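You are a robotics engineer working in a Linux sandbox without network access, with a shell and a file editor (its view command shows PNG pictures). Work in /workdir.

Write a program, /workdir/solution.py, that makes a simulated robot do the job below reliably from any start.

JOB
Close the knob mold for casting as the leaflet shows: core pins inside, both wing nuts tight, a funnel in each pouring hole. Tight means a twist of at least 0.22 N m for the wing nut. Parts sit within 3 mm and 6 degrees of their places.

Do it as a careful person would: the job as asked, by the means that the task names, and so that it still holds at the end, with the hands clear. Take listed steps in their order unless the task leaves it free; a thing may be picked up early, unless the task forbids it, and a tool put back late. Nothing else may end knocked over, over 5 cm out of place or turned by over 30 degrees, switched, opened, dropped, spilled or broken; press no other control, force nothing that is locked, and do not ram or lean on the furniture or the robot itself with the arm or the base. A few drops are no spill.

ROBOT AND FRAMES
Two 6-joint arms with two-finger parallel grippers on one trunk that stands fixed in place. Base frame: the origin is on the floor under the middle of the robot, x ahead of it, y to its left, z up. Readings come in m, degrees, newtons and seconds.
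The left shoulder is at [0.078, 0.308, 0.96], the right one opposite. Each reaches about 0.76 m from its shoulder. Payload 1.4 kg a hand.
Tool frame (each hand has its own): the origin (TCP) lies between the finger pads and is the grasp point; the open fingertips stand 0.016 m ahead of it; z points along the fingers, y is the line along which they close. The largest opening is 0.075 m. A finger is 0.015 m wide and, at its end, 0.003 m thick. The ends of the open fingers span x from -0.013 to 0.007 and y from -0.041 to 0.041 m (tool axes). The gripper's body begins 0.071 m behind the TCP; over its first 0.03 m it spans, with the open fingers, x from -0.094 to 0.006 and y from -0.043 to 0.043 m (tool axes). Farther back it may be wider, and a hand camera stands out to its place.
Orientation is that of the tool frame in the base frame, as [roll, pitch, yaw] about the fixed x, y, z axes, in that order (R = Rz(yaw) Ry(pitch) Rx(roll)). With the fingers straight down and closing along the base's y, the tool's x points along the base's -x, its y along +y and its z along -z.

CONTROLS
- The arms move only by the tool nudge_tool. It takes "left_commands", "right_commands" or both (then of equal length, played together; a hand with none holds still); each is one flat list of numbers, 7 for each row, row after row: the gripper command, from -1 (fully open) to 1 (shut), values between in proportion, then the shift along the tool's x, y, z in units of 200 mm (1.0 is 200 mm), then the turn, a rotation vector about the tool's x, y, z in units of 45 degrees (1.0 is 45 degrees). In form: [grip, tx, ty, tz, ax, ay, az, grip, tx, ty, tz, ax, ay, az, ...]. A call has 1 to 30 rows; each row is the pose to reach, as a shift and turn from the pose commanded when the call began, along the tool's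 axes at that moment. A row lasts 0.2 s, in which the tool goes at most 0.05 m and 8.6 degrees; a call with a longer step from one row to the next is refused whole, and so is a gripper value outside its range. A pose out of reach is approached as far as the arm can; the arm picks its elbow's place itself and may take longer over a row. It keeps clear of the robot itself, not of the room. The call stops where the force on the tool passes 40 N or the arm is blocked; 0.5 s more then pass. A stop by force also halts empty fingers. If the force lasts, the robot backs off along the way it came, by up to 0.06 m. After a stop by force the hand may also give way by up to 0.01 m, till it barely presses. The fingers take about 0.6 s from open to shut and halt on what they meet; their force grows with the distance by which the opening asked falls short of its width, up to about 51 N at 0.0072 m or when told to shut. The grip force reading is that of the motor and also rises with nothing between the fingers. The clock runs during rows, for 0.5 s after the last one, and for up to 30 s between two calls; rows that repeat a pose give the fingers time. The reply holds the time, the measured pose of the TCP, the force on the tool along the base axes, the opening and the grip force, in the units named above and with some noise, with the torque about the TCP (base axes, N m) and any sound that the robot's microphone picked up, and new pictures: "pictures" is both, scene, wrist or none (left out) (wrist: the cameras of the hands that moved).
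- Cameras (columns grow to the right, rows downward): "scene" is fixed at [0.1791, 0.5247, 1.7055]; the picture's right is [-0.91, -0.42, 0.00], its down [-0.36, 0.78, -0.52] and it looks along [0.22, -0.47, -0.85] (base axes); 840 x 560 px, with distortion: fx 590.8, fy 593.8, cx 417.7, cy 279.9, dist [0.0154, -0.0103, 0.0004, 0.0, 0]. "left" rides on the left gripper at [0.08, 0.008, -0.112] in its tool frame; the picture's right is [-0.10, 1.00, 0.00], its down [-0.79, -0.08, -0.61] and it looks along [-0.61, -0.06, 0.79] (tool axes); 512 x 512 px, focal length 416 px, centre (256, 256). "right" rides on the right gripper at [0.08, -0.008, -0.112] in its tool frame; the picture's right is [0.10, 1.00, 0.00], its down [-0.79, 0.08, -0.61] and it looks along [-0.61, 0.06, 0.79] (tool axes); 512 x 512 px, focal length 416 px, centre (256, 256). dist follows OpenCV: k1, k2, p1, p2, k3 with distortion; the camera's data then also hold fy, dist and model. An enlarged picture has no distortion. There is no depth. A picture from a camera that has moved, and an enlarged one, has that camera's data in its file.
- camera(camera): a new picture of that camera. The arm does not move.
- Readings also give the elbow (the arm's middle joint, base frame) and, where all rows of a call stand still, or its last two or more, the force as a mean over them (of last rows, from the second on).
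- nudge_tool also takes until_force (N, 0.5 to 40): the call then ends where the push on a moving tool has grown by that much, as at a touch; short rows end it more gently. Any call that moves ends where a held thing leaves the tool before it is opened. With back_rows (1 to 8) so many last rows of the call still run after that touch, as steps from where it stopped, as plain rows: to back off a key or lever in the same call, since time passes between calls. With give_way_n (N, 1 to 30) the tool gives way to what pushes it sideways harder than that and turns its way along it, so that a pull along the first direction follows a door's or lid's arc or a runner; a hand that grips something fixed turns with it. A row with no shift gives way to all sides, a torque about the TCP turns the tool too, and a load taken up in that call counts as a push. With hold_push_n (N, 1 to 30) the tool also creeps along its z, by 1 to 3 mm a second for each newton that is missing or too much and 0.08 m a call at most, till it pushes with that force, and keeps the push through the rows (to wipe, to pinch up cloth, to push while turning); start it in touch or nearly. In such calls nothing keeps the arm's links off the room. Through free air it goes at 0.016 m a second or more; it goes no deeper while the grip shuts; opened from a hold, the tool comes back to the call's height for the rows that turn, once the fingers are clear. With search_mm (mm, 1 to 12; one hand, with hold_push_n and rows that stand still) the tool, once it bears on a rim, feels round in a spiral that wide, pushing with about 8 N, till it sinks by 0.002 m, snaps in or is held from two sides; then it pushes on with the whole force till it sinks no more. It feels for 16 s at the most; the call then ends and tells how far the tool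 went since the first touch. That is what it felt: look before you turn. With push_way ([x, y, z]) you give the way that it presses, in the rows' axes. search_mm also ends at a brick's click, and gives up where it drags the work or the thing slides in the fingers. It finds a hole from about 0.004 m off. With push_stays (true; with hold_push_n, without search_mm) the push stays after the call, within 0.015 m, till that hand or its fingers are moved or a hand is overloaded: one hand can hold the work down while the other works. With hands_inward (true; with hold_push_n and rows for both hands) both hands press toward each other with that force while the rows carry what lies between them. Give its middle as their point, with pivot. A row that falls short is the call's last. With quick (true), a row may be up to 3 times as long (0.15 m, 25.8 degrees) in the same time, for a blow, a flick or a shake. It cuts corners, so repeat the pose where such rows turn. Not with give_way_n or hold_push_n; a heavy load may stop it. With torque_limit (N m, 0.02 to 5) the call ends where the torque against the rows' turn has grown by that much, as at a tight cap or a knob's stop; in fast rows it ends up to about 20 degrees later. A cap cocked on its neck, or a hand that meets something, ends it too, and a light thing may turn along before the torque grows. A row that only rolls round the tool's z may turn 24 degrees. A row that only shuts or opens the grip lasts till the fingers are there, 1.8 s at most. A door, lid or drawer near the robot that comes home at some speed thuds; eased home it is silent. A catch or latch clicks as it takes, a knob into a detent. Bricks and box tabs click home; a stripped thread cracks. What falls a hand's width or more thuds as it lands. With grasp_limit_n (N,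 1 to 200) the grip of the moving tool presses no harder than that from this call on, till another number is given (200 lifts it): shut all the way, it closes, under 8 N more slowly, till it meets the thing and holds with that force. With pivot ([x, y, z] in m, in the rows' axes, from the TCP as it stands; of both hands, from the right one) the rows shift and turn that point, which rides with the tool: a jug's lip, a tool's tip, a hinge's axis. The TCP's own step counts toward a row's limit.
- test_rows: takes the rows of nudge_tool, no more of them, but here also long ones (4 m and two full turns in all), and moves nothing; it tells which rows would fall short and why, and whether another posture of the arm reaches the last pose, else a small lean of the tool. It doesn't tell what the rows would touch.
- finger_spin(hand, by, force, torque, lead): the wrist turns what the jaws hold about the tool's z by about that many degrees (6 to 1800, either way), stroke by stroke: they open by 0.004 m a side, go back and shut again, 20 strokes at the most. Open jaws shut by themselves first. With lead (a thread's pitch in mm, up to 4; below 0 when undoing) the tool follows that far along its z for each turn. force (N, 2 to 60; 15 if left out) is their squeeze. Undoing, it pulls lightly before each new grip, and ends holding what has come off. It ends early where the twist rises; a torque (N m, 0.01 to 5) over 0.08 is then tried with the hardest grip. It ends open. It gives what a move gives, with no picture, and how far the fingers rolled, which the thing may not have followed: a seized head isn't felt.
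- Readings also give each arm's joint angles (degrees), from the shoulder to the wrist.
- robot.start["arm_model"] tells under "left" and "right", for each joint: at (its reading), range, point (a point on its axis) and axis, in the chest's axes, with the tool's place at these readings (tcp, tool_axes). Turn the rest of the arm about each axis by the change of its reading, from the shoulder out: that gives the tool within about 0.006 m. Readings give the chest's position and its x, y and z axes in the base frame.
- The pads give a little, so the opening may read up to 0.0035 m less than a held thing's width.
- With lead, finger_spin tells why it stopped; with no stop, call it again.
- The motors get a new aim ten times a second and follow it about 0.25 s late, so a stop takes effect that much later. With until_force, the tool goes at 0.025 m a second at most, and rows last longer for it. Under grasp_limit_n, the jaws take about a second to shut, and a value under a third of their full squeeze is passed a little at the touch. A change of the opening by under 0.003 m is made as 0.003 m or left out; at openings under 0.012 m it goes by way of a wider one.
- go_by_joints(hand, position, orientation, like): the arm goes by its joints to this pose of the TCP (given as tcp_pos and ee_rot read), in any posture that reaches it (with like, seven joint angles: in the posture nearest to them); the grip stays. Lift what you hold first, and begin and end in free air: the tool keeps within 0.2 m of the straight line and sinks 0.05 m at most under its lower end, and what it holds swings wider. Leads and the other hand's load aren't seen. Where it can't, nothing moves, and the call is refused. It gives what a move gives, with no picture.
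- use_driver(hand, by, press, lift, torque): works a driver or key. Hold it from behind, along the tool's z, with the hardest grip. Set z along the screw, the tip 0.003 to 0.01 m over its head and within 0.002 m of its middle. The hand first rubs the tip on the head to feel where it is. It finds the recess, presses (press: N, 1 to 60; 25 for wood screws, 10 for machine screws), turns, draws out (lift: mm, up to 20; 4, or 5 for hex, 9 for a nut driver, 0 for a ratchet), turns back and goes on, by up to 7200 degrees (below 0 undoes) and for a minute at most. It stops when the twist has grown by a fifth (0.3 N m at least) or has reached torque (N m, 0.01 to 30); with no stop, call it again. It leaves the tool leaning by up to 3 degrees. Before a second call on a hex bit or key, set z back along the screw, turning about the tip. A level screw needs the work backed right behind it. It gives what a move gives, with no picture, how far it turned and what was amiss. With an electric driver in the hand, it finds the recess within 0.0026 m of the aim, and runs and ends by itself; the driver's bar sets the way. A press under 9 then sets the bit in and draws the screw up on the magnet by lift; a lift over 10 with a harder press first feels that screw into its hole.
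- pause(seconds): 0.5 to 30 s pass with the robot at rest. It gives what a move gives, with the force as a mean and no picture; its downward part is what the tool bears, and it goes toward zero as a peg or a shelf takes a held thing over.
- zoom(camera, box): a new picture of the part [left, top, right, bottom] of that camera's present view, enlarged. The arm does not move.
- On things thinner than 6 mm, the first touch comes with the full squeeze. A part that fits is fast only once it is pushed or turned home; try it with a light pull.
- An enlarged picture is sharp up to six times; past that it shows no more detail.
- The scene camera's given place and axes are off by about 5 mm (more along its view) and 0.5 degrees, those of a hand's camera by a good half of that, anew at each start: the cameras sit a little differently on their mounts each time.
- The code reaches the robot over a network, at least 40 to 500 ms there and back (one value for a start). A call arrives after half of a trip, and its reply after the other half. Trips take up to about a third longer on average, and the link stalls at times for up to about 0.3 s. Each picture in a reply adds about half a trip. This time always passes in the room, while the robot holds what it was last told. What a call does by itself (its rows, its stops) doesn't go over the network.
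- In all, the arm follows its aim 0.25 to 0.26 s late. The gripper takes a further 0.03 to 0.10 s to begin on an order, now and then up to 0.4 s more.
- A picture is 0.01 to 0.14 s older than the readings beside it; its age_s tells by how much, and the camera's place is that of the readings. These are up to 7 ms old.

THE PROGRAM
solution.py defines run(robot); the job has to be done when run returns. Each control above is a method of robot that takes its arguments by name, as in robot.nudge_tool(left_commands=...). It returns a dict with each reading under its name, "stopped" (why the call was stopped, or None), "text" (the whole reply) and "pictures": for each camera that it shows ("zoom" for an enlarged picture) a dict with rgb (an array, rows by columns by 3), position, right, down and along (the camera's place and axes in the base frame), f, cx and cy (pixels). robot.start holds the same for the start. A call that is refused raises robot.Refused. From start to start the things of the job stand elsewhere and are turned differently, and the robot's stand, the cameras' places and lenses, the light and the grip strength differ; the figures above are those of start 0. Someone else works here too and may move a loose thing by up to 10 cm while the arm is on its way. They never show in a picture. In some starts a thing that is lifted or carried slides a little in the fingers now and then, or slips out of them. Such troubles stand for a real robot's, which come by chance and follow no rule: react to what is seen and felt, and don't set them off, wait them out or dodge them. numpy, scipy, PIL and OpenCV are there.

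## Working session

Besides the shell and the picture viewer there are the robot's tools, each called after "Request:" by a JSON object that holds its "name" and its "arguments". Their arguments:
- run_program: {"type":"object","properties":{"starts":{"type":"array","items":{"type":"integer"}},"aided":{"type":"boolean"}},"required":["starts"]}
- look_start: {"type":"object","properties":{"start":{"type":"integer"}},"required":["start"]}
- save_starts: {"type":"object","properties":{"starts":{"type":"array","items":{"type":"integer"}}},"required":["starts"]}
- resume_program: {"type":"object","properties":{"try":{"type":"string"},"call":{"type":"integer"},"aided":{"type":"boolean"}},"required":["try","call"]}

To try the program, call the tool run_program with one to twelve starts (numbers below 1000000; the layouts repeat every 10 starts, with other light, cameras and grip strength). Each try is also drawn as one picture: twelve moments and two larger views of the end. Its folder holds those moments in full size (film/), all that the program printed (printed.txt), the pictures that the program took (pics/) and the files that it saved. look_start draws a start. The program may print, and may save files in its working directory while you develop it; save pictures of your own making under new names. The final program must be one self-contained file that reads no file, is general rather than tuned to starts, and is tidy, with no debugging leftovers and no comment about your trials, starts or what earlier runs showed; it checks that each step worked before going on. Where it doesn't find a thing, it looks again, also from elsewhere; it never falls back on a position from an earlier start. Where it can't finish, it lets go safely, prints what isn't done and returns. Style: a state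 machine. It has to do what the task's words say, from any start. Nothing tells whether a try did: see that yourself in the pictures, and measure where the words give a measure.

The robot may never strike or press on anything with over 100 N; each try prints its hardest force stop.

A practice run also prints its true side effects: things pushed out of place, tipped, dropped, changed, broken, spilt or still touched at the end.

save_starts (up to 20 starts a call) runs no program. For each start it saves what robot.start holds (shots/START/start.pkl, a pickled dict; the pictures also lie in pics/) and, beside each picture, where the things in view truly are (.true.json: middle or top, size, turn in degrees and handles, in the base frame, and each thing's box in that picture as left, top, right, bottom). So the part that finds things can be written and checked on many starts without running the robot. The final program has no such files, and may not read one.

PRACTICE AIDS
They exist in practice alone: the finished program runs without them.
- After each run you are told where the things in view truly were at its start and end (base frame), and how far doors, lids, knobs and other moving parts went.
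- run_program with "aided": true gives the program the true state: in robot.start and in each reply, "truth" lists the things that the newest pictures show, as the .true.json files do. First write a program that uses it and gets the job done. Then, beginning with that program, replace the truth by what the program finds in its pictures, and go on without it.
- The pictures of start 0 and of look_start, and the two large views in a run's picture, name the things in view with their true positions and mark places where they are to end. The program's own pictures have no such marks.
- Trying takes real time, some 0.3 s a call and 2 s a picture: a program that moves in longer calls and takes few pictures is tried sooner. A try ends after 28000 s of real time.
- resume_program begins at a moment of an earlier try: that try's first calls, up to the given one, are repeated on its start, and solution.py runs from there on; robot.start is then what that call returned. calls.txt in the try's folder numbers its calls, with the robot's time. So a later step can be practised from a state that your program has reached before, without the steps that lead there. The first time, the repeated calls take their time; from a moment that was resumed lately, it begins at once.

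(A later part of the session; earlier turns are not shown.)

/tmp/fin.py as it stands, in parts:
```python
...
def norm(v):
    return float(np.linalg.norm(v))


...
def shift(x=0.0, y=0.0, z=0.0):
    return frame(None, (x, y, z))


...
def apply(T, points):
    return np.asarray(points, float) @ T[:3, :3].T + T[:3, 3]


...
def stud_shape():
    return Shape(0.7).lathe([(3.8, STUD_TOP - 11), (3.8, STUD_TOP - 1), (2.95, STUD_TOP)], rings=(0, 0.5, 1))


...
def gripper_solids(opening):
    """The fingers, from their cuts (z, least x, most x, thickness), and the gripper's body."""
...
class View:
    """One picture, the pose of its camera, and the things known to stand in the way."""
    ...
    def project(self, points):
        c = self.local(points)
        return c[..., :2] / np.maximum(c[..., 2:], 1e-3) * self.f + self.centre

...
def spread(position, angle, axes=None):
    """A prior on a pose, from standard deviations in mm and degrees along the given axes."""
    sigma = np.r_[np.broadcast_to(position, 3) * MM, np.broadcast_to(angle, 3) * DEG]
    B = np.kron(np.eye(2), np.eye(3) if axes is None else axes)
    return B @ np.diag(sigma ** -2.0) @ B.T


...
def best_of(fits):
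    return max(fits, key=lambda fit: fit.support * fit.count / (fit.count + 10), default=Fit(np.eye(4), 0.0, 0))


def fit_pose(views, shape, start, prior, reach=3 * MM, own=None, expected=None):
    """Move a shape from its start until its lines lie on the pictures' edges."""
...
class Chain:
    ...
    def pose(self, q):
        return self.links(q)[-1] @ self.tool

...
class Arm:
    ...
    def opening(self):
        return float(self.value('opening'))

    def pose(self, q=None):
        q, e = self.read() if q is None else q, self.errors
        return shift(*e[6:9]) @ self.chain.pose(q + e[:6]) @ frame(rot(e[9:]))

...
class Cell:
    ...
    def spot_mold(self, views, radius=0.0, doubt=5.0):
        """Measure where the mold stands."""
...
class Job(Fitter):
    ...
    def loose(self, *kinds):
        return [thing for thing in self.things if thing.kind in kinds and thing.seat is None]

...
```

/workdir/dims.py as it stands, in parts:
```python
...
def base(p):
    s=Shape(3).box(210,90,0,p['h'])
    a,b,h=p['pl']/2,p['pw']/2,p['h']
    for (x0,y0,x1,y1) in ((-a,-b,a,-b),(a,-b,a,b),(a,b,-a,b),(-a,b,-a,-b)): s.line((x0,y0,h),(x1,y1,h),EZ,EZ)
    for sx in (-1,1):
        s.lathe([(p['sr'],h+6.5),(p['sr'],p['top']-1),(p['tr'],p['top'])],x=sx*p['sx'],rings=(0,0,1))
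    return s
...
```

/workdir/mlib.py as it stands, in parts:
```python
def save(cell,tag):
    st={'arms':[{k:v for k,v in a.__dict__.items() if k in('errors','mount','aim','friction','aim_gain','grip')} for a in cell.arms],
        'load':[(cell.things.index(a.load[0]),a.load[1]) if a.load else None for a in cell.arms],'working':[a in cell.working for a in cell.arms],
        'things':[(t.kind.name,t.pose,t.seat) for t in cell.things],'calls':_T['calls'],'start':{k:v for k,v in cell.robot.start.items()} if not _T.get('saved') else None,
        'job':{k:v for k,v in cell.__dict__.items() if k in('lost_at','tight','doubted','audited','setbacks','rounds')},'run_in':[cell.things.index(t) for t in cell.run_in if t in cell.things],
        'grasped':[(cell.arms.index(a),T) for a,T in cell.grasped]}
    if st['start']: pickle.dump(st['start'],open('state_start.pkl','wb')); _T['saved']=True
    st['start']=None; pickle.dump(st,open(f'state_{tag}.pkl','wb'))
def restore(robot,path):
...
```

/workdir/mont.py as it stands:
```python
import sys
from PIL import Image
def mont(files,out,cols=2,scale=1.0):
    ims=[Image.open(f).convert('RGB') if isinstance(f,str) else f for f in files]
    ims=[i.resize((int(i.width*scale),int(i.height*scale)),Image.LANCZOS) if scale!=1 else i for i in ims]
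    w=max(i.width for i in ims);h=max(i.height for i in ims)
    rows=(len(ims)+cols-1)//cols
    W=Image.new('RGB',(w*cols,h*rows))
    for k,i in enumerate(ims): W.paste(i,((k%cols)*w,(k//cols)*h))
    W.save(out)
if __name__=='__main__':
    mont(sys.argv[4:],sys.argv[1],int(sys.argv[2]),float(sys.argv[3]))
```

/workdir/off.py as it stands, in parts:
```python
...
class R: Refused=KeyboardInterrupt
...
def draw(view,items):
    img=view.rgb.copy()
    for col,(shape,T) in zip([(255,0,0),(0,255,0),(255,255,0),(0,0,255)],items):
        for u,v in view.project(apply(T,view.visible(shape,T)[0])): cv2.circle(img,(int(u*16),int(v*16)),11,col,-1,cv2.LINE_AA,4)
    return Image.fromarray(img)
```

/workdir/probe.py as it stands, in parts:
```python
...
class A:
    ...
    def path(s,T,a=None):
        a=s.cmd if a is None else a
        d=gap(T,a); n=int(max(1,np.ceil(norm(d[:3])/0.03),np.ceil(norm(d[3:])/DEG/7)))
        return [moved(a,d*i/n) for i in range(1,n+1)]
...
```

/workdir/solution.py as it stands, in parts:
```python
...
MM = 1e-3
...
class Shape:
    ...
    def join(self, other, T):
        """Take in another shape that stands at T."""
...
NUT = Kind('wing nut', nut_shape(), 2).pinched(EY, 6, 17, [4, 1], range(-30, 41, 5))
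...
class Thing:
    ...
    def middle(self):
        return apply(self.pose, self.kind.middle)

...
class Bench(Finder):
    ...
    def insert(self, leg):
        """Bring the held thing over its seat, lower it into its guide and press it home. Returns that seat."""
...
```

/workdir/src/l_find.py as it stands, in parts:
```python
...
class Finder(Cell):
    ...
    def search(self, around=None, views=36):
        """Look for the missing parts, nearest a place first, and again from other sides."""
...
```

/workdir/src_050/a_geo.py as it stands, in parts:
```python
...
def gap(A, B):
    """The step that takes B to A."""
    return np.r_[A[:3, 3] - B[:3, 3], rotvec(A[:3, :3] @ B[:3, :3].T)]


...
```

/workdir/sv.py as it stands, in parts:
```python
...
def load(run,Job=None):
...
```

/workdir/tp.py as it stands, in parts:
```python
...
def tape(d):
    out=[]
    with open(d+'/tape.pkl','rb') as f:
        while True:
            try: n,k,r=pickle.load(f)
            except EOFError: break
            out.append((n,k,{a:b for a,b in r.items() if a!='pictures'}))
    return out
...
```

```bash
cd /workdir && python3 mont.py v/a.png 3 1.0 runs/050_start109/t0323_074_stud.jpg runs/050_start109/t0517_128_stud.jpg runs/050_start109/t0676_177_stud.jpg && sed -n 262,470p runs/050_start109/log.txt | grep -v "load\|colour\|try" | cut -c1-130 | head -150
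```

```text
[312 677s] approach [3.4 -4.6 1.1 -1.4 -1. -1.2] lean 1.58
[315 681s] straddle True [-1.8 0.4 1. 0.2 -0. -0.2] [-0.9, 1.5, 3.3]
[316 682s] closed 0.0158 56.0 [-0.6 -0.3 0.6 0. -0.1 0.1]
[318 683s] >> INSERT
[322 687s] mold 0.777 524 [-0.9 -3.6 -2.7 -1.8 1.5 0.5]
[323 687s] stud 0.659 79 [1.2 -0.6 -0. 0. 0. -0. ]
[326 690s] gauge [3.2 -4.4 5. 0.2 -0.2 -0.2] [3.2, -5.2, 6.6]
[329 693s] hover [-0.3 -0.5 6.8 0. 0.3 0.1]
[332 696s] hover [0.8 -0.6 7.8 -0.3 -0.1 -0. ]
[335 699s] hover [-0. 1.3 7.1 0. 0.1 -0.2]
[336 702s] down [1.1 0.1 3.8 0. -0.2 -0.2] [4.1, -5.3, 5.4]
[338 702s] seen [1.2 0.3 4. 0. -0.2 -0.2]
[341 704s] hover [1.8 -0.1 6.7 0.2 0. -0. ]
[342 707s] down [-0.7 0.7 4.1 0.4 -0.5 0.1] [3.7, -5.2, 6.2]
[344 707s] seen [-0.9 0.9 4.1 0.3 -0.6 0.1]
[347 710s] hover [0.5 -0.4 7.5 -0.2 -0.1 -0. ]
[348 712s] down [0. 0.3 4.2 0.1 -0.3 -0.2] [2.7, -3.8, 6.0]
[350 712s] seen [0.1 0.2 4.2 0.1 -0.3 -0.2]
[353 715s] hover [-0.2 2.2 6.8 0.1 -0.2 0.2]
[354 718s] down [-0.3 0.7 4. 0.1 -0.2 -0.1] [2.9, -4.4, 6.1]
[356 718s] seen [-0.3 1.1 4.1 0.1 -0.2 -0.1]
[362 723s] stud 0.708 73 [-0.5 -0.2 0. 0. -0. -0. ]
[365 726s] hover [1.5 0.9 6.1 0.1 0. 0.1]
[368 729s] hover [-1. 1.5 4.2 0.1 0.2 -0.2]
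[371 732s] hover [2.1 -0. 10.4 -0.3 -0.2 0.1]
[372 734s] down [0.2 -1.6 4.6 0.2 -0.2 0.1] [4.7, -3.9, 5.7]
[374 734s] seen [0.4 -1.2 4.3 0.3 -0.3 0.1]
[377 737s] hover [0.6 -1.6 8. -0.3 0. -0.3]
[378 740s] down [2.4 -1.8 4. 0.3 -0.5 -0.2] [1.9, -3.8, 6.2]
[380 740s] seen [2.4 -1.6 4.2 0.3 -0.4 -0.2]
[383 743s] hover [-0.1 0.3 5.8 0.1 0.2 0.1]
[384 745s] down [-1. 0.1 3.9 0.2 -0.6 -0.2] [3.0, -3.1, 6.5]
[386 745s] seen [-0.9 0.5 4.1 0.2 -0.7 -0.2]
[389 748s] hover [-0.2 -1.1 8.8 0.1 -0.2 -0.2]
[390 751s] down [0.3 -2.5 4. 0. -0.1 0.1] [1.3, -2.8, 4.4]
[392 751s] seen [0.3 -2.4 4.4 -0. -0.1 0.1]
[397 756s] mold 0.748 493 [0.6 -0.3 1.2 0. 0. -0. ]
[398 756s] stud 0.508 75 [0.8 0.5 -0. -0. 0. -0. ]
[401 759s] hover [0.6 -0. 8.5 -0. -0.1 0.1]
[404 762s] hover [-0.1 -0.7 7.9 0.3 0.2 -0. ]
[405 764s] down [0.5 0.5 3.7 0.4 -0.2 -0.1] [3.4, -4.3, 5.4]
[407 764s] seen [0.8 0.9 4. 0.4 -0.2 -0.1]
[410 767s] hover [-0. 0.3 6.7 -0.1 -0.1 0.1]
[411 770s] down [-0.4 1. 3.6 0.1 -0.4 -0. ] [-0.8, 0.0, 5.1]
[413 770s] seen [-1.1 0.7 4.1 0.1 -0.4 -0. ]
[416 773s] hover [-1.1 2.7 4.2 0.4 0.1 -0. ]
[417 775s] down [1.4 -2. 4. -0.4 -0.2 -0. ] [3.7, -4.1, 6.2]
[419 775s] seen [1.1 -1.9 4.3 -0.3 -0.2 -0. ]
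[422 778s] hover [1.4 -0.4 8.5 -0.2 -0.1 -0.1]
[423 781s] down [2.2 0.1 4.2 -0.1 -0.3 0.1] [3.4, -4.7, 7.4]
[425 781s] seen [2. 0.2 4.2 -0. -0.3 0.1]
[431 786s] stud 0.649 69 [-0.5 -0.4 0. 0. -0. -0. ]
[434 789s] hover [1.2 -0.7 7.1 -0.3 0. 0.2]
[437 792s] hover [0.4 0.2 7.3 -0.1 0.2 -0. ]
[438 794s] down [-2.8 -0.1 0.2 0.4 -0.2 -0.3] [1.0, -1.4, 2.9]
[439 795s] seat [-1.8 1.4 -0.6 0.3 -0.1 -0. ] [2.0, -2.7, 6.5]
[444 798s] mold 0.801 505 [2.7 2.1 -0.2 0. 0.1 0.1]
[444 798s] PLACED wing nut 1 0.833 218 [2.2 -1.2 2.3 -1.4 0.7 1.1]
[444 798s] >> CHOOSE
[444 798s] >> SCREW
[448 812s] mold 0.778 711 [-6.4 2.3 2.6 1.4 1. -0.1]
[449 812s] nut 0.73 [-83.1, 3.1, 83.3] 77.4 -60.1
[449 812s] >> CHOOSE
[449 812s] plan wing nut right 33.5 False w 0.0452 lean put 40 part tilt 117
[449 812s] >> TAKE
[451 828s] spot wing nut 0.873 245 [1.9 1. -0.8 1.4 -2.2 1.6]
[451 828s] settle 0.873 0.858 [0.2 -0.3 0.2 0.2 -0.1 -0.3]
[451 828s] approach [2.1 0.8 -0.5 0.7 0.2 -0. ] lean 40.8
[454 832s] straddle True [1.6 -0.8 -1.4 0. -0.2 -0.1] [-0.2, -0.1, 2.4]
[455 833s] closed 0 43.3 [3.2 -4.1 -0.4 -0.2 -0. -0.5]
[456 834s] SETBACK TAKE the fingers missed the wing nut
[456 834s] >> RECOVER
[457 835s] >> CHOOSE
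[457 835s] plan wing nut right 24.4 False w 0.045 lean put 12 part tilt 117
[457 835s] >> TAKE
[460 853s] spot wing nut 0.73 20 [15.8 9.2 -3.8 -6.4 34.3 89.8]
[460 853s] settle 0.73 0.73 [-0.3 0.3 0.4 0.4 -1.2 1. ]
[460 853s] approach [8.6 -5.6 1.5 -8. 33.3 90.5] lean 22.9
[460 853s] >> CHOOSE
[460 853s] plan wing nut left 12.6 False w 0.045 lean put 30 part tilt 30
[460 853s] >> TAKE
[464 877s] spot wing nut 0.596 208 [-28.8 16.5 -8. -44.3 -52.8 45. ]
[464 877s] settle 0.596 0.36 [1.7 -2.3 21.3 1.5 0.6 -1.1]
[464 877s] approach [-19.5 8.1 13.5 -54.7 -66.9 39.5] lean 84.9
[464 877s] >> CHOOSE
[464 877s] plan funnel left 9.87 False w 0.034 lean put 35 part tilt 70
[464 877s] >> TAKE
[466 896s] spot funnel 0.783 290 [5.3 -3.9 12.2 60.4 -38.7 -55.2]
[466 896s] settle 0.783 0.775 [-0. -0. 0. -0. 0. -0.]
[466 896s] approach [-13.7 -13.1 -2.1 24.2 -64.9 9.7] lean 104
[466 896s] >> CHOOSE
[466 896s] >> PUSH
[469 940s] push wing nut right [409.0, -91.0, 773.0] [25.1 -14.5 0. 0. 0. 0. ] 8
[470 940s] spot wing nut 0.82 171 [-7.4 -6.5 -16. 92.7 -23.1 -151. ]
[470 940s] settle 0.82 0.82 [0. 0. 0. 0. 0. 0.]
[470 940s] >> CHOOSE
[470 940s] plan wing nut right 28.7 False w 0.045 lean put 20 part tilt 90
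[470 940s] >> TAKE
[472 954s] spot wing nut 0.87 159 [1.8 -4.1 -9.7 0.2 -4.7 0.3]
[472 954s] settle 0.87 0.615 [-2. 5.1 21.4 1.2 9.4 -2.2]
[472 954s] approach [0.2 1. 11.8 0.1 -0. -1.9] lean 19.4
[475 957s] straddle True [-2.2 0.1 -2.4 -0.1 0.4 0.1] [-0.5, -0.8, 0.9]
[476 958s] closed 0.0126 56.3 [-1.3 1.2 -1.9 0.2 0.3 -0.1]
[477 960s] >> RELAY
[481 970s] relay 1 [1.7 -0.4 10. -0.2 0. -0. ] [-1.9, -0.3, 7.5]
[485 973s] spot wing nut 0.78 256 [-6.4 -3.5 -13.7 31.1 13.8 -26.9]
[485 973s] settle 0.78 0.677 [0.9 -1.2 5.9 -1.2 -0.8 -0.7]
[485 973s] >> CHOOSE
[485 973s] plan wing nut right 10.9 False w 0.045 lean put 45 part tilt 30
[485 973s] >> TAKE
[487 987s] spot wing nut 0.788 260 [4.2 6.7 -3.3 1.6 4.2 1.4]
[487 987s] settle 0.788 0.727 [-2.2 -4.8 3.4 -1. -4. -2.6]
[487 987s] approach [1.8 2.1 -0.1 0.4 -0.2 -1.4] lean 41.4
[491 993s] straddle True [0.4 1.1 0.8 0.5 -0.3 -0.1] [-0.2, -1.2, 4.9]
[492 994s] closed 0.042 55.5 [1.5 2. 0.7 0.7 -0.6 0.1]
[494 995s] >> RELAY
[497 1003s] relay 0 [0. 0.6 0.6 0. -0.3 -0.3] [-1.1, -3.3, 2.5]
[501 1006s] spot wing nut 0.881 209 [0.5 0.6 4.4 1.1 -3.5 4. ]
[501 1006s] >> CHOOSE
[501 1006s] plan wing nut left 0.00746 True w 0.017 lean put 2.45 part tilt 2.57
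[501 1006s] >> TAKE
[506 1024s] spot wing nut 0.766 219 [2.2 -2.9 -0.5 0.4 1.6 -0.5]
[506 1024s] approach [2.5 -3. -0.4 0.4 1.6 -0.5] lean 2.53
[509 1028s] straddle True [0.4 0.3 -1.2 -0.1 -0.3 0. ] [-1.8, 2.9, 4.3]
[510 1029s] closed 0.0156 55.7 [1.4 -0.6 -0.9 -0.3 -0.4 -0.1]
[512 1030s] >> INSERT
[516 1038s] mold 0.827 754 [2. 3.1 -0.9 0.1 0.1 -0.7]
[517 1038s] stud 0.359 88 [-1.1 -0. -0. 0. -0. -0. ]
[520 1041s] gauge [1. 5.3 2. -0.1 0.1 0.1] [-1.4, 2.1, 4.6]
[523 1044s] hover [-0.4 1.8 5.8 0. 0.2 0.1]
[526 1047s] hover [-0.7 -0.3 6.2 -0.2 0.2 -0.2]
[527 1049s] down [1.1 -1. 3.6 -0.2 -0.4 0.2] [2.3, -0.8, 6.9]
[529 1049s] seen [0.9 -0.8 3.9 -0.3 -0.4 0.2]
[532 1052s] hover [0.5 -0.6 7.4 0. -0.2 0.3]
[533 1055s] down [1.1 -0.4 3.6 -0.2 -0.2 0.1] [-1.7, 0.0, 6.2]
[535 1055s] seen [1.2 -0.2 4.1 -0.2 -0.1 0.1]
[538 1058s] hover [0.9 -2.5 7.9 0.5 0.1 -0.1]
[539 1061s] down [1.1 -0.9 4.3 -0.2 -0.3 0.1] [4.2, -1.5, 6.4]
[541 1061s] seen [1.1 -0.7 4.2 -0.4 -0.3 0.1]
[544 1064s] hover [0.9 -0.1 7.4 0.1 0.1 -0.1]
[545 1067s] down [2.2 1.3 3.8 0. -0.2 0.2] [1.5, 0.2, 8.4]
[547 1067s] seen [1.9 1.9 4.1 -0. -0.2 0.2]
[553 1072s] stud 0.408 80 [-1.1 -0.6 -0. 0. -0. -0. ]
[556 1075s] hover [1.6 0.4 6.6 -0.3 0.1 0.1]
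[559 1077s] hover [0.6 -0.2 6.9 -0. 0.1 -0.1]
[560 1080s] down [-0.5 -1.3 3.8 0.1 -0.3 -0. ] [1.9, 0.2, 6.1]
[562 1080s] seen [-0.7 -1.3 4.2 0.1 -0.2 -0. ]
[565 1084s] hover [0.2 -0.2 7.6 -0. -0.3 0.2]
[566 1087s] down [2.2 -1. 3.6 -0. -0.3 -0. ] [1.0, 0.8, 6.6]
[568 1087s] seen [2. -0.7 4.2 -0. -0.3 -0. ]
```

View /workdir/v/a.png

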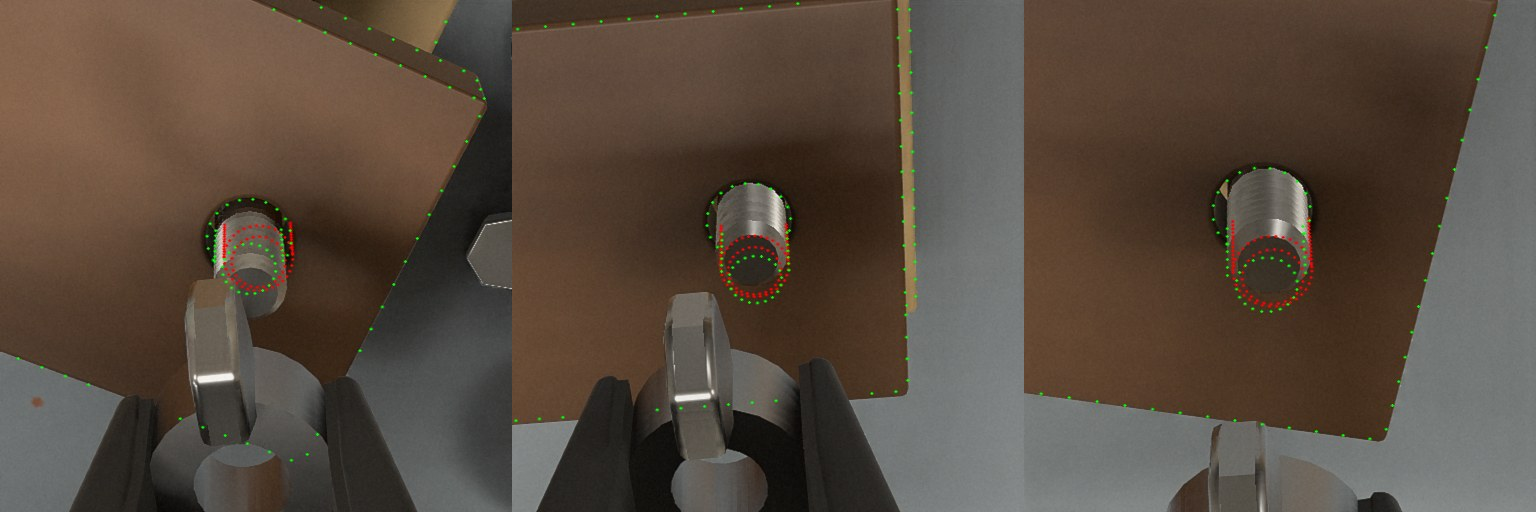

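```bash
cd /workdir && cat > /tmp/nh.py <<'E'
import sys,re,pickle,glob,numpy as np
sys.path.insert(0,'/workdir')
from solution import NUT,MM
out=[]
for d in sorted(glob.glob('runs/049_*')+glob.glob('runs/050_*')):
    rows={}
    for l in open(d+'/log.txt'):
        m=re.match(r'\[(\d+) \d+s\] nut ([\d.]+) \[(.*?)\] ([-\d.]+) ',l)
        if m: rows[int(m[1])]=(float(m[2]),eval('['+m[3]+']'),float(m[4]))
    if not rows: continue
    last={}
    with open(d+'/tape.pkl','rb') as f:
        i=0
        while True:
            try: n,k,r=pickle.load(f)
            except EOFError: break
            t=r.get('truth')
            if t:
                for e in t:
                    if 'base' in e['name']: last['base']=e
                if i in rows:
                    s,p,h=rows[i]
                    nuts=[e for e in t if 'nut' in e['name'] and e['centre'][2]>0.83]
                    if len(nuts)==1:
                        z=(nuts[0]['centre'][2]-0.751-NUT.middle[2])/MM
                        out.append((d,i,s,p,h,z))
            i+=1
pickle.dump(out,open('/tmp/nh.pkl','wb'))
print(len(out))
a=np.array([(o[2],o[3][2]-o[5],o[4]-o[5],o[5],abs(o[3][0])-82,o[3][1]) for o in out if o[2]>0.45])
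print('direct',np.percentile(a[:,1],[0,2,10,50,90,98,100]).round(1),a[:,1].std())
print('ray',np.percentile(a[:,2],[0,2,10,50,90,98,100]).round(1),a[:,2].std())
for w in (0.3,0.5,0.7): e=w*a[:,1]+(1-w)*a[:,2]; print(w,np.percentile(e,[0,2,10,50,90,98,100]).round(1),e.std())
import itertools
for d,g in itertools.groupby(out,lambda o:o[0]):
    print(d[5:],' '.join('%.1f(%+.1f/%+.1f)'%(o[5],o[3][2]-o[5],o[4]-o[5]) for o in list(g)[:8]))
E
time python3 /tmp/nh.py
```

```text
62
direct [-5.2 -2.1 -1.4 -0.2  1.7  2.5  2.9] 1.4209823879732937
ray [-6.9 -3.7 -1.8 -0.8 -0.2  0.6  1.5] 1.099668855652268
0.3 [-5.2 -3.9 -1.5 -0.7  0.1  0.7  1. ] 0.9465556295503751
0.5 [-4.6 -3.5 -1.4 -0.5  0.6  0.7  1.2] 0.9757014739586698
0.7 [-4.9 -2.6 -1.4 -0.4  1.   1.5  1.6] 1.1045068138173675
049_start90 84.3(-1.4/-0.7) 80.3(+1.0/-0.9) 78.3(-0.1/-0.2)
049_start91 84.3(-0.1/+1.5) 80.3(+1.7/-2.3)
049_start92 84.3(-1.3/-0.8) 80.3(+0.9/-0.3) 78.3(-0.0/-1.0)
049_start93 84.3(-2.1/-0.3) 80.3(+2.5/-1.6) 80.3(-1.2/-1.5) 78.3(+0.2/-0.7)
049_start94 84.3(-1.5/+0.3) 80.3(+2.3/-0.8) 78.3(+1.0/-0.4)
049_start95 84.3(-0.9/-1.1) 80.3(+1.4/-0.1) 78.3(+1.0/-0.4)
049_start96 84.3(-1.3/-0.7) 80.3(+1.6/-0.4) 78.3(+1.6/-0.4)
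049_start97 84.3(-0.6/-0.6) 80.3(+1.7/-0.5) 78.3(+1.1/-0.4)
049_start98 84.3(-0.9/-0.1) 80.3(+2.9/-1.6) 80.3(-1.3/-1.4) 78.3(+0.6/-1.0)
049_start99 84.3(-1.8/+0.8) 80.3(+1.6/-0.2) 78.3(+0.1/-0.7)
050_start100 84.3(-1.1/-0.4) 80.3(+1.9/-1.1) 79.3(-0.1/-0.8) 78.3(-0.9/-2.8)
050_start102 84.3(-1.1/-0.7) 80.3(+1.2/-1.4) 79.3(-1.0/-1.0) 78.3(-0.5/-0.5)
050_start103 84.3(-0.2/-1.1) 81.3(+1.0/-0.4) 77.3(+2.2/+0.3)
050_start104 84.3(-1.7/-0.2) 80.3(+2.6/-1.2) 79.3(+0.6/-1.3)
050_start105 84.3(-0.5/-1.8) 81.3(-0.2/-0.9) 78.3(+0.2/-0.2)
050_start106 84.3(-1.5/-1.2) 80.3(+0.8/-1.6) 80.3(-1.4/-1.6) 79.3(-1.0/-1.2)
050_start107 84.3(-1.0/-0.7) 80.3(+1.3/-1.0) 79.3(-0.5/-0.5) 78.3(-0.5/-0.8)
050_start108 84.3(-0.7/-0.7) 81.3(+0.4/-2.0) 79.3(-0.2/-1.0) 79.3(-0.7/-1.9)
050_start109 84.3(-1.0/-6.9) 84.3(-5.2/-3.9)
real	0m14.252s
user	0m3.238s
sys	0m10.994s
```

```bash
cd /workdir && grep -l "not to be seen on its stud\|does not run down" runs/04[4-9]_*/log.txt runs/050_*/log.txt; cat > /tmp/mkstud.py <<'E'
import sys,re,glob,pickle
sys.path.insert(0,'/workdir')
from off import *
S.note=lambda *w,**k:None
out=[]
for d in sorted(glob.glob('runs/047_*')+glob.glob('runs/049_*')+glob.glob('runs/050_*')):
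    calls=[(int(m[1]),m[2]) for l in open(d+'/log.txt') if (m:=re.match(r'\[(\d+) \d+s\] stud (.*)',l))]
    if not calls: continue
    states=sorted(int(re.search(r'_c(\d+)',p)[1]) for p in glob.glob(d+'/state_c*.pkl'))
    want={c-k for c,_ in calls for k in range(3)}; got={}
    with open(d+'/tape.pkl','rb') as f:
        for j in range(max(want)+1):
            n,k,r=pickle.load(f)
            if 'left_tcp_pos' in r and n not in('camera','zoom'): last=r
            if j in want: got[j]=(n,k,r,last)
    for c,txt in calls:
        if not all(got[c-k][0] in('camera','zoom') for k in range(3)): continue
        rb=R(); rb.start=got[c][3]; job=restore(rb,'%s/state_c%d.pkl'%(d,max(s for s in states if s<c)))
        arm=[a for a in job.arms if a.hand==got[c][1]['camera']][0]
        for t in job.loose(NUT): job.things.remove(t)
        views=[]
        for k in (2,1,0):
            p=list(got[c-k][2]['pictures'].values())[0]; p=dict(p,rgb=cv2.imdecode(p['rgb'],-1))
            v=View(p,arm.pose()@arm.mount); v.screens.append((arm,gripper_solids(arm.opening()),arm.pose(),MM)); views.append(v)
        job.spot_mold(views[:2],0.015)
        seat=min(NUT.seats,key=lambda s:norm(gap(job.base.pose@s,arm.pose())[:2]))
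        foot=job.base.pose@shift(*seat[:2,3])
        out.append((d[5:],c,txt,p,views[2].pose,foot,arm.pose(),arm.opening()))
    print(d,len(out),flush=True)
pickle.dump(out,open('/tmp/studs.pkl','wb'))
E
time python3 /tmp/mkstud.py | tail -1
```

```text
runs/044_start69/log.txt
runs/046_start73/log.txt
runs/047_start80/log.txt
runs/047_start82/log.txt
runs/048_start80/log.txt
runs/050_start109/log.txt
runs/050_start109 68
real	0m48.047s
user	0m36.715s
sys	0m10.770s
```

```bash
cd /workdir && grep -h -B3 "not to be seen on its stud\|does not run down" runs/044_start69/log.txt runs/046_start73/log.txt runs/047_start80/log.txt runs/047_start82/log.txt runs/048_start80/log.txt | cut -c1-120 | head -50; cat > /tmp/tstud.py <<'E'
import sys
sys.path.insert(0,'/workdir')
from off import *
STUD=stud_shape(); ims=[]
for d,c,txt,p,pose,foot,tool,op in pickle.load(open('/tmp/studs.pkl','rb')):
    v=View(p,pose); v.screens=[(None,gripper_solids(op),tool,MM)]
    def run(xs):
        return [fit_pose([v],STUD,foot@shift(x,y),spread((1,1,0.01),0.01),MM,None,foot@shift(x,y)*1 if len(xs)>3 else foot) for x,y in product(xs,repeat=2)]
    a=best_of(run((-.7*MM,0,.7*MM))); fits=run(np.arange(-3,3.1,1)*MM); b=best_of(fits)
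    c2=best_of(f for f in fits if norm(gap(f.pose,b.pose)[:2])>0.7*MM)
    g=lambda f:'%.2f %s'%(f.support,(gap(f.pose,foot)[:2]/MM).round(1))
    print(d,c,g(a),'|',g(b),'|',g(c2),'*' if norm(gap(a.pose,b.pose)[:2])>0.5*MM else '')
    if norm(gap(a.pose,b.pose)[:2])>0.5*MM:
        im=draw(v,[(STUD,a.pose),(STUD,b.pose)]); u,w=v.project(apply(foot,(0,0,0.085))).astype(int); ims.append(im.crop((u-90,w-90,u+90,w+90)).resize((270,270)))
W=Image.new('RGB',(270*6,270*((len(ims)+5)//6)))
for i,im in enumerate(ims): W.paste(im,(270*(i%6),270*(i//6)))
W.save('v/a.png')
E
time python3 /tmp/tstud.py
```

```text
[1175 2487s] mold 0.89 277 [0.2 2.9 -6.7 1.5 1.2 -0.1]
[1176 2487s] mold 0.685 362 [0. -0. -0. 0. 0. -0.]
[1176 2487s] nut 0.362 [-84.4, 0.5, 78.6] 81.2 1.17
[1176 2487s] SETBACK TIGHTEN a wing nut is not to be seen on its stud
--
[586 1092s] tighten left False 4.6
[588 1098s] mold 0.848 202 [1.3 -0.1 3.1 0.3 0.4 0.2]
[589 1098s] nut 0.293 [-84.3, 1.5, 83.0] 83.2 107
[589 1098s] SETBACK TIGHTEN a wing nut is not to be seen on its stud
--
[1181 2091s] mold 0.33 331 [-8.9 -9.8 -0.6 -0.1 -1.8 -2.5]
[1183 2096s] mold 0.626 219 [-14.8 -11.9 1.8 0.8 -0.5 -2.3]
[1184 2096s] nut 0.368 [-88.5, -1.6, 77.5] 83.5 -3.07
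[1184 2096s] SETBACK TIGHTEN a wing nut is not to be seen on its stud
--
[1193 2118s] mold 0.367 480 [6.7 0.7 -0.3 -0.1 -1.8 0.7]
[1195 2123s] unrest [0.9 -2.2 2.9 -0.7 -0.8 0. ]
[1197 2125s] mold 0.365 466 [3. 10.8 -2.1 -0.2 0.7 -0.3]
[1197 2125s] SETBACK AUDIT a wing nut is not to be seen on its stud
--
[633 1387s] stroke 2 [-0.07, 0.01, 0.08] None
[636 1388s] mold 0.679 277 [0. -0. -0.2 0. -0.1 -0.1]
[636 1388s] nut 0.784 [-80.5, 1.4, 76.7] 74 135
[636 1388s] SETBACK SCREW a wing nut does not run down its stud
--
[810 1740s] mold 0.338 642 [15. -7.6 0.4 -0.7 -0.3 -1.5]
[812 1743s] mold 0.286 481 [15.6 -2.9 -2.5 0.3 -1.1 -0.6]
[814 1749s] mold 0.384 458 [9.9 10.8 3. -0.3 -0.5 -0.5]
[814 1749s] SETBACK AUDIT a wing nut is not to be seen on its stud
--
[996 2047s] mold 0.4 584 [6.3 -6. 0.7 -0.1 -0.7 0.3]
[998 2051s] mold 0.39 321 [7.2 -14.3 -1.6 -0.3 0.2 1.2]
[1000 2056s] mold 0.324 520 [0.7 -4.5 -0.7 -0.5 0.3 -2. ]
[1000 2056s] SETBACK AUDIT a wing nut is not to be seen on its stud
047_start80 322 0.52 [-0.1 -0.4] | 0.63 [-0.2 -2.9] | 0.62 [-1.2 -3. ] *
047_start80 361 0.51 [-0.5 -1. ] | 0.60 [-0.9 -3. ] | 0.58 [-0.9 -1. ] *
047_start80 471 0.78 [-0.3  0.4] | 0.79 [-0.3  0.4] | 0.46 [-2.5 -1.4] 
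047_start80 507 0.82 [-0.3  0.3] | 0.82 [-0.3  0.3] | 0.51 [-2.6 -1.3] 
047_start81 420 0.46 [-0.5 -0.3] | 0.51 [-1.2 -1.8] | 0.46 [ 0.1 -3.1] *
047_start81 510 0.59 [ 0.4 -0.3] | 0.59 [ 0.4 -0.3] | 0.44 [-2.2 -0.4] 
047_start81 549 0.56 [ 0.6 -0.5] | 0.55 [ 0.6 -0.5] | 0.43 [-2.3 -0.6] 
047_start82 455 0.58 [ 0.1 -0.5] | 0.60 [ 0.1 -1. ] | 0.54 [ 0.1 -0.2] 
047_start82 544 0.73 [ 0.5 -0.5] | 0.74 [ 0.6 -0.6] | 0.49 [-2.6 -0.9] 
047_start83 232 0.64 [-0.  -0.1] | 0.64 [-0.  -0.2] | 0.63 [1.8 2.7] 
047_start83 268 0.68 [ 0.  -0.2] | 0.68 [ 0.  -0.2] | 0.63 [1.6 2.5] 
047_start83 361 0.57 [-0.5  0.1] | 0.55 [-0.5  0. ] | 0.51 [-1.2 -2.9] 
047_start84 315 0.68 [-0.3  0.2] | 0.68 [-0.3  0.2] | 0.49 [-1.3 -3.1] 
047_start84 504 0.53 [-1.   0.5] | 0.58 [-1.3  0.2] | 0.53 [-2.4  1.7] 
047_start86 320 0.56 [-0.5  0.2] | 0.52 [-1.7 -0.5] | 0.51 [-0.6 -0.9] *
047_start87 312 0.60 [-0.6 -0.6] | 0.58 [-0.8 -0.6] | 0.54 [-0.8 -2.1] 
047_start87 396 0.49 [-0.7  0.1] | 0.49 [-0.7  0.1] | 0.46 [-3.  -2.4] 
047_start88 282 0.61 [-0.  -0.1] | 0.61 [ 3.1 -0. ] | 0.61 [-0.  -0.1] *
047_start88 449 0.57 [-0.5  0.2] | 0.63 [1.  3.5] | 0.58 [-0.5  0.2] *
049_start90 466 0.44 [0.6 1. ] | 0.54 [-0.7 -2.1] | 0.51 [-1.2 -3.2] *
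049_start90 564 0.73 [0.3 0.2] | 0.73 [0.3 0.2] | 0.57 [-1.5 -1.3] 
049_start91 410 0.44 [ 0.7 -0.7] | 0.50 [ 0.2 -3.3] | 0.40 [1.5 0.7] *
049_start91 499 0.47 [-0.5 -0.2] | 0.50 [-3.1 -2. ] | 0.50 [2.4 0.4] *
049_start91 538 0.41 [ 0.3 -0.6] | 0.56 [ 2.9 -1. ] | 0.49 [-1.5 -0.7] *
049_start92 281 0.63 [-0.2  0.1] | 0.63 [-0.2  0.1] | 0.61 [-0.9 -0.9] 
049_start92 374 0.77 [-0.1 -0.1] | 0.77 [-0.1 -0.1] | 0.55 [-2.2 -1.4] 
049_start93 293 0.57 [-0.4 -0.3] | 0.56 [ 3.1 -3. ] | 0.55 [ 1.9 -1.8] *
049_start93 392 0.54 [0.3 0.1] | 0.49 [-0. -3.] | 0.46 [-0.2 -1.1] *
049_start94 382 0.59 [-0.4 -0.3] | 0.56 [-0.4 -0.2] | 0.49 [-1.2  3. ] 
049_start94 480 0.60 [-0.1  0.3] | 0.61 [-0.1  0.6] | 0.53 [-0.6  2.3] 
049_start95 364 0.64 [1. 0.] | 0.66 [1. 0.] | 0.52 [-0.2 -2.2] 
049_start95 454 0.51 [ 0.8 -0.8] | 0.56 [ 1.1 -0.1] | 0.53 [-1.3 -3.1] *
049_start96 241 0.63 [-0.3 -0.3] | 0.62 [0.1 0. ] | 0.52 [-3.1 -3.1] *
049_start96 332 0.53 [ 0.2 -0. ] | 0.58 [-1. -3.] | 0.50 [0.3 0.5] *
049_start97 339 0.52 [ 0.5 -0.2] | 0.53 [1.5 0.2] | 0.50 [ 2.2 -0.8] *
049_start97 428 0.54 [ 0.2 -0.2] | 0.55 [-1.1  2.9] | 0.54 [ 0.2 -0.2] *
049_start98 387 0.49 [ 0. -0.] | 0.55 [-1.3 -1.2] | 0.53 [-2.9 -0.2] *
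049_start98 488 0.60 [-0.   0.1] | 0.60 [-0.   0.1] | 0.58 [2.  1.8] 
049_start99 291 0.61 [0.3 0.7] | 0.61 [2.  3.3] | 0.56 [0.  0.3] *
049_start99 403 0.49 [ 0.6 -0.9] | 0.67 [ 1.  -1.4] | 0.44 [-0.9 -1.5] *
050_start100 378 0.46 [-0.6 -0.7] | 0.49 [-0.4 -2.4] | 0.48 [-0.8 -0.9] *
050_start100 478 0.63 [-0.9 -0. ] | 0.57 [-0.9 -0.2] | 0.45 [-2.9 -1.1] 
050_start100 514 0.58 [-0.9 -0.1] | 0.58 [-0.9 -0.1] | 0.46 [-2.8 -0.3] 
050_start100 544 0.58 [-0.9 -0.1] | 0.58 [-0.9 -0.1] | 0.39 [-1.7 -1.1] 
050_start102 313 0.49 [0.3 0.8] | 0.58 [0.9 1.7] | 0.53 [0.2 0.6] *
050_start102 413 0.57 [ 0.6 -0.4] | 0.58 [ 0.6 -0.4] | 0.48 [-2.1 -0.8] 
050_start103 268 0.64 [ 0.5 -0.1] | 0.64 [ 0.6 -0.2] | 0.52 [-1.2  3. ] 
050_start103 357 0.69 [0.  0.1] | 0.65 [0.1 0.1] | 0.51 [3.1 2.7] 
050_start104 388 0.67 [-0.4 -0.2] | 0.67 [-0.4 -0.2] | 0.52 [-0.8  0.9] 
050_start104 473 0.56 [-0.   0.5] | 0.58 [0.7 1.8] | 0.56 [-0.   0.5] *
050_start105 499 0.70 [0.3 0.3] | 0.70 [0.3 0.3] | 0.61 [-0.4  0.2] 
050_start105 629 0.51 [ 0.1 -0.1] | 0.50 [0.1 0.3] | 0.50 [-3.1 -0.2] 
050_start106 224 0.54 [ 0.1 -0.2] | 0.56 [-0.1 -1.5] | 0.52 [0.2 0.5] *
050_start107 367 0.56 [-0.2 -0.1] | 0.51 [-1.  -3.3] | 0.51 [ 0.3 -1.9] *
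050_start107 461 0.61 [ 0.1 -0.5] | 0.58 [ 0.6 -2. ] | 0.58 [-0.5 -0.5] *
050_start108 295 0.57 [-0.3 -0.6] | 0.56 [-0.7 -0.2] | 0.56 [-2.2  1.1] *
050_start108 419 0.52 [-0.3 -0. ] | 0.57 [-1.3 -2.9] | 0.50 [-1.3 -1. ] *
050_start109 323 0.56 [1.2 0.1] | 0.61 [-0.  -1.5] | 0.61 [ 1.3 -1. ] *
050_start109 362 0.63 [ 0.3 -0.9] | 0.58 [ 1.2 -0.5] | 0.58 [-0.  -1.1] *
050_start109 398 0.57 [-0.2 -1.1] | 0.55 [1.5 0.9] | 0.54 [-0.2 -1.1] *
050_start109 431 0.61 [ 1.  -0.7] | 0.61 [ 1.  -0.6] | 0.61 [2.7 1.3] 
050_start109 517 0.36 [-1.1 -0. ] | 0.56 [-2.5 -0. ] | 0.42 [-2.1  0.6] *
050_start109 553 0.30 [-1.   0.1] | 0.62 [-2.7 -0.2] | 0.46 [-2.7  0.7] *
050_start109 586 0.37 [-1.1 -0. ] | 0.59 [-2.7  0.1] | 0.39 [-2.1  0.7] *
050_start109 619 0.35 [-0.5  0. ] | 0.68 [-2.7 -0.3] | 0.37 [-1.2 -0.5] *
050_start109 676 0.33 [-0.9  0.4] | 0.47 [-3.1 -1.5] | 0.46 [-2.2 -0.2] *
050_start109 712 0.30 [-0.6 -0.1] | 0.61 [-2.1 -0.4] | 0.36 [-3.   0.9] *
050_start109 748 0.34 [-0.6 -0.1] | 0.54 [-2.4 -0.4] | 0.40 [-3.  -1.6] *
real	1m13.058s
user	1m12.764s
sys	0m0.252s
```

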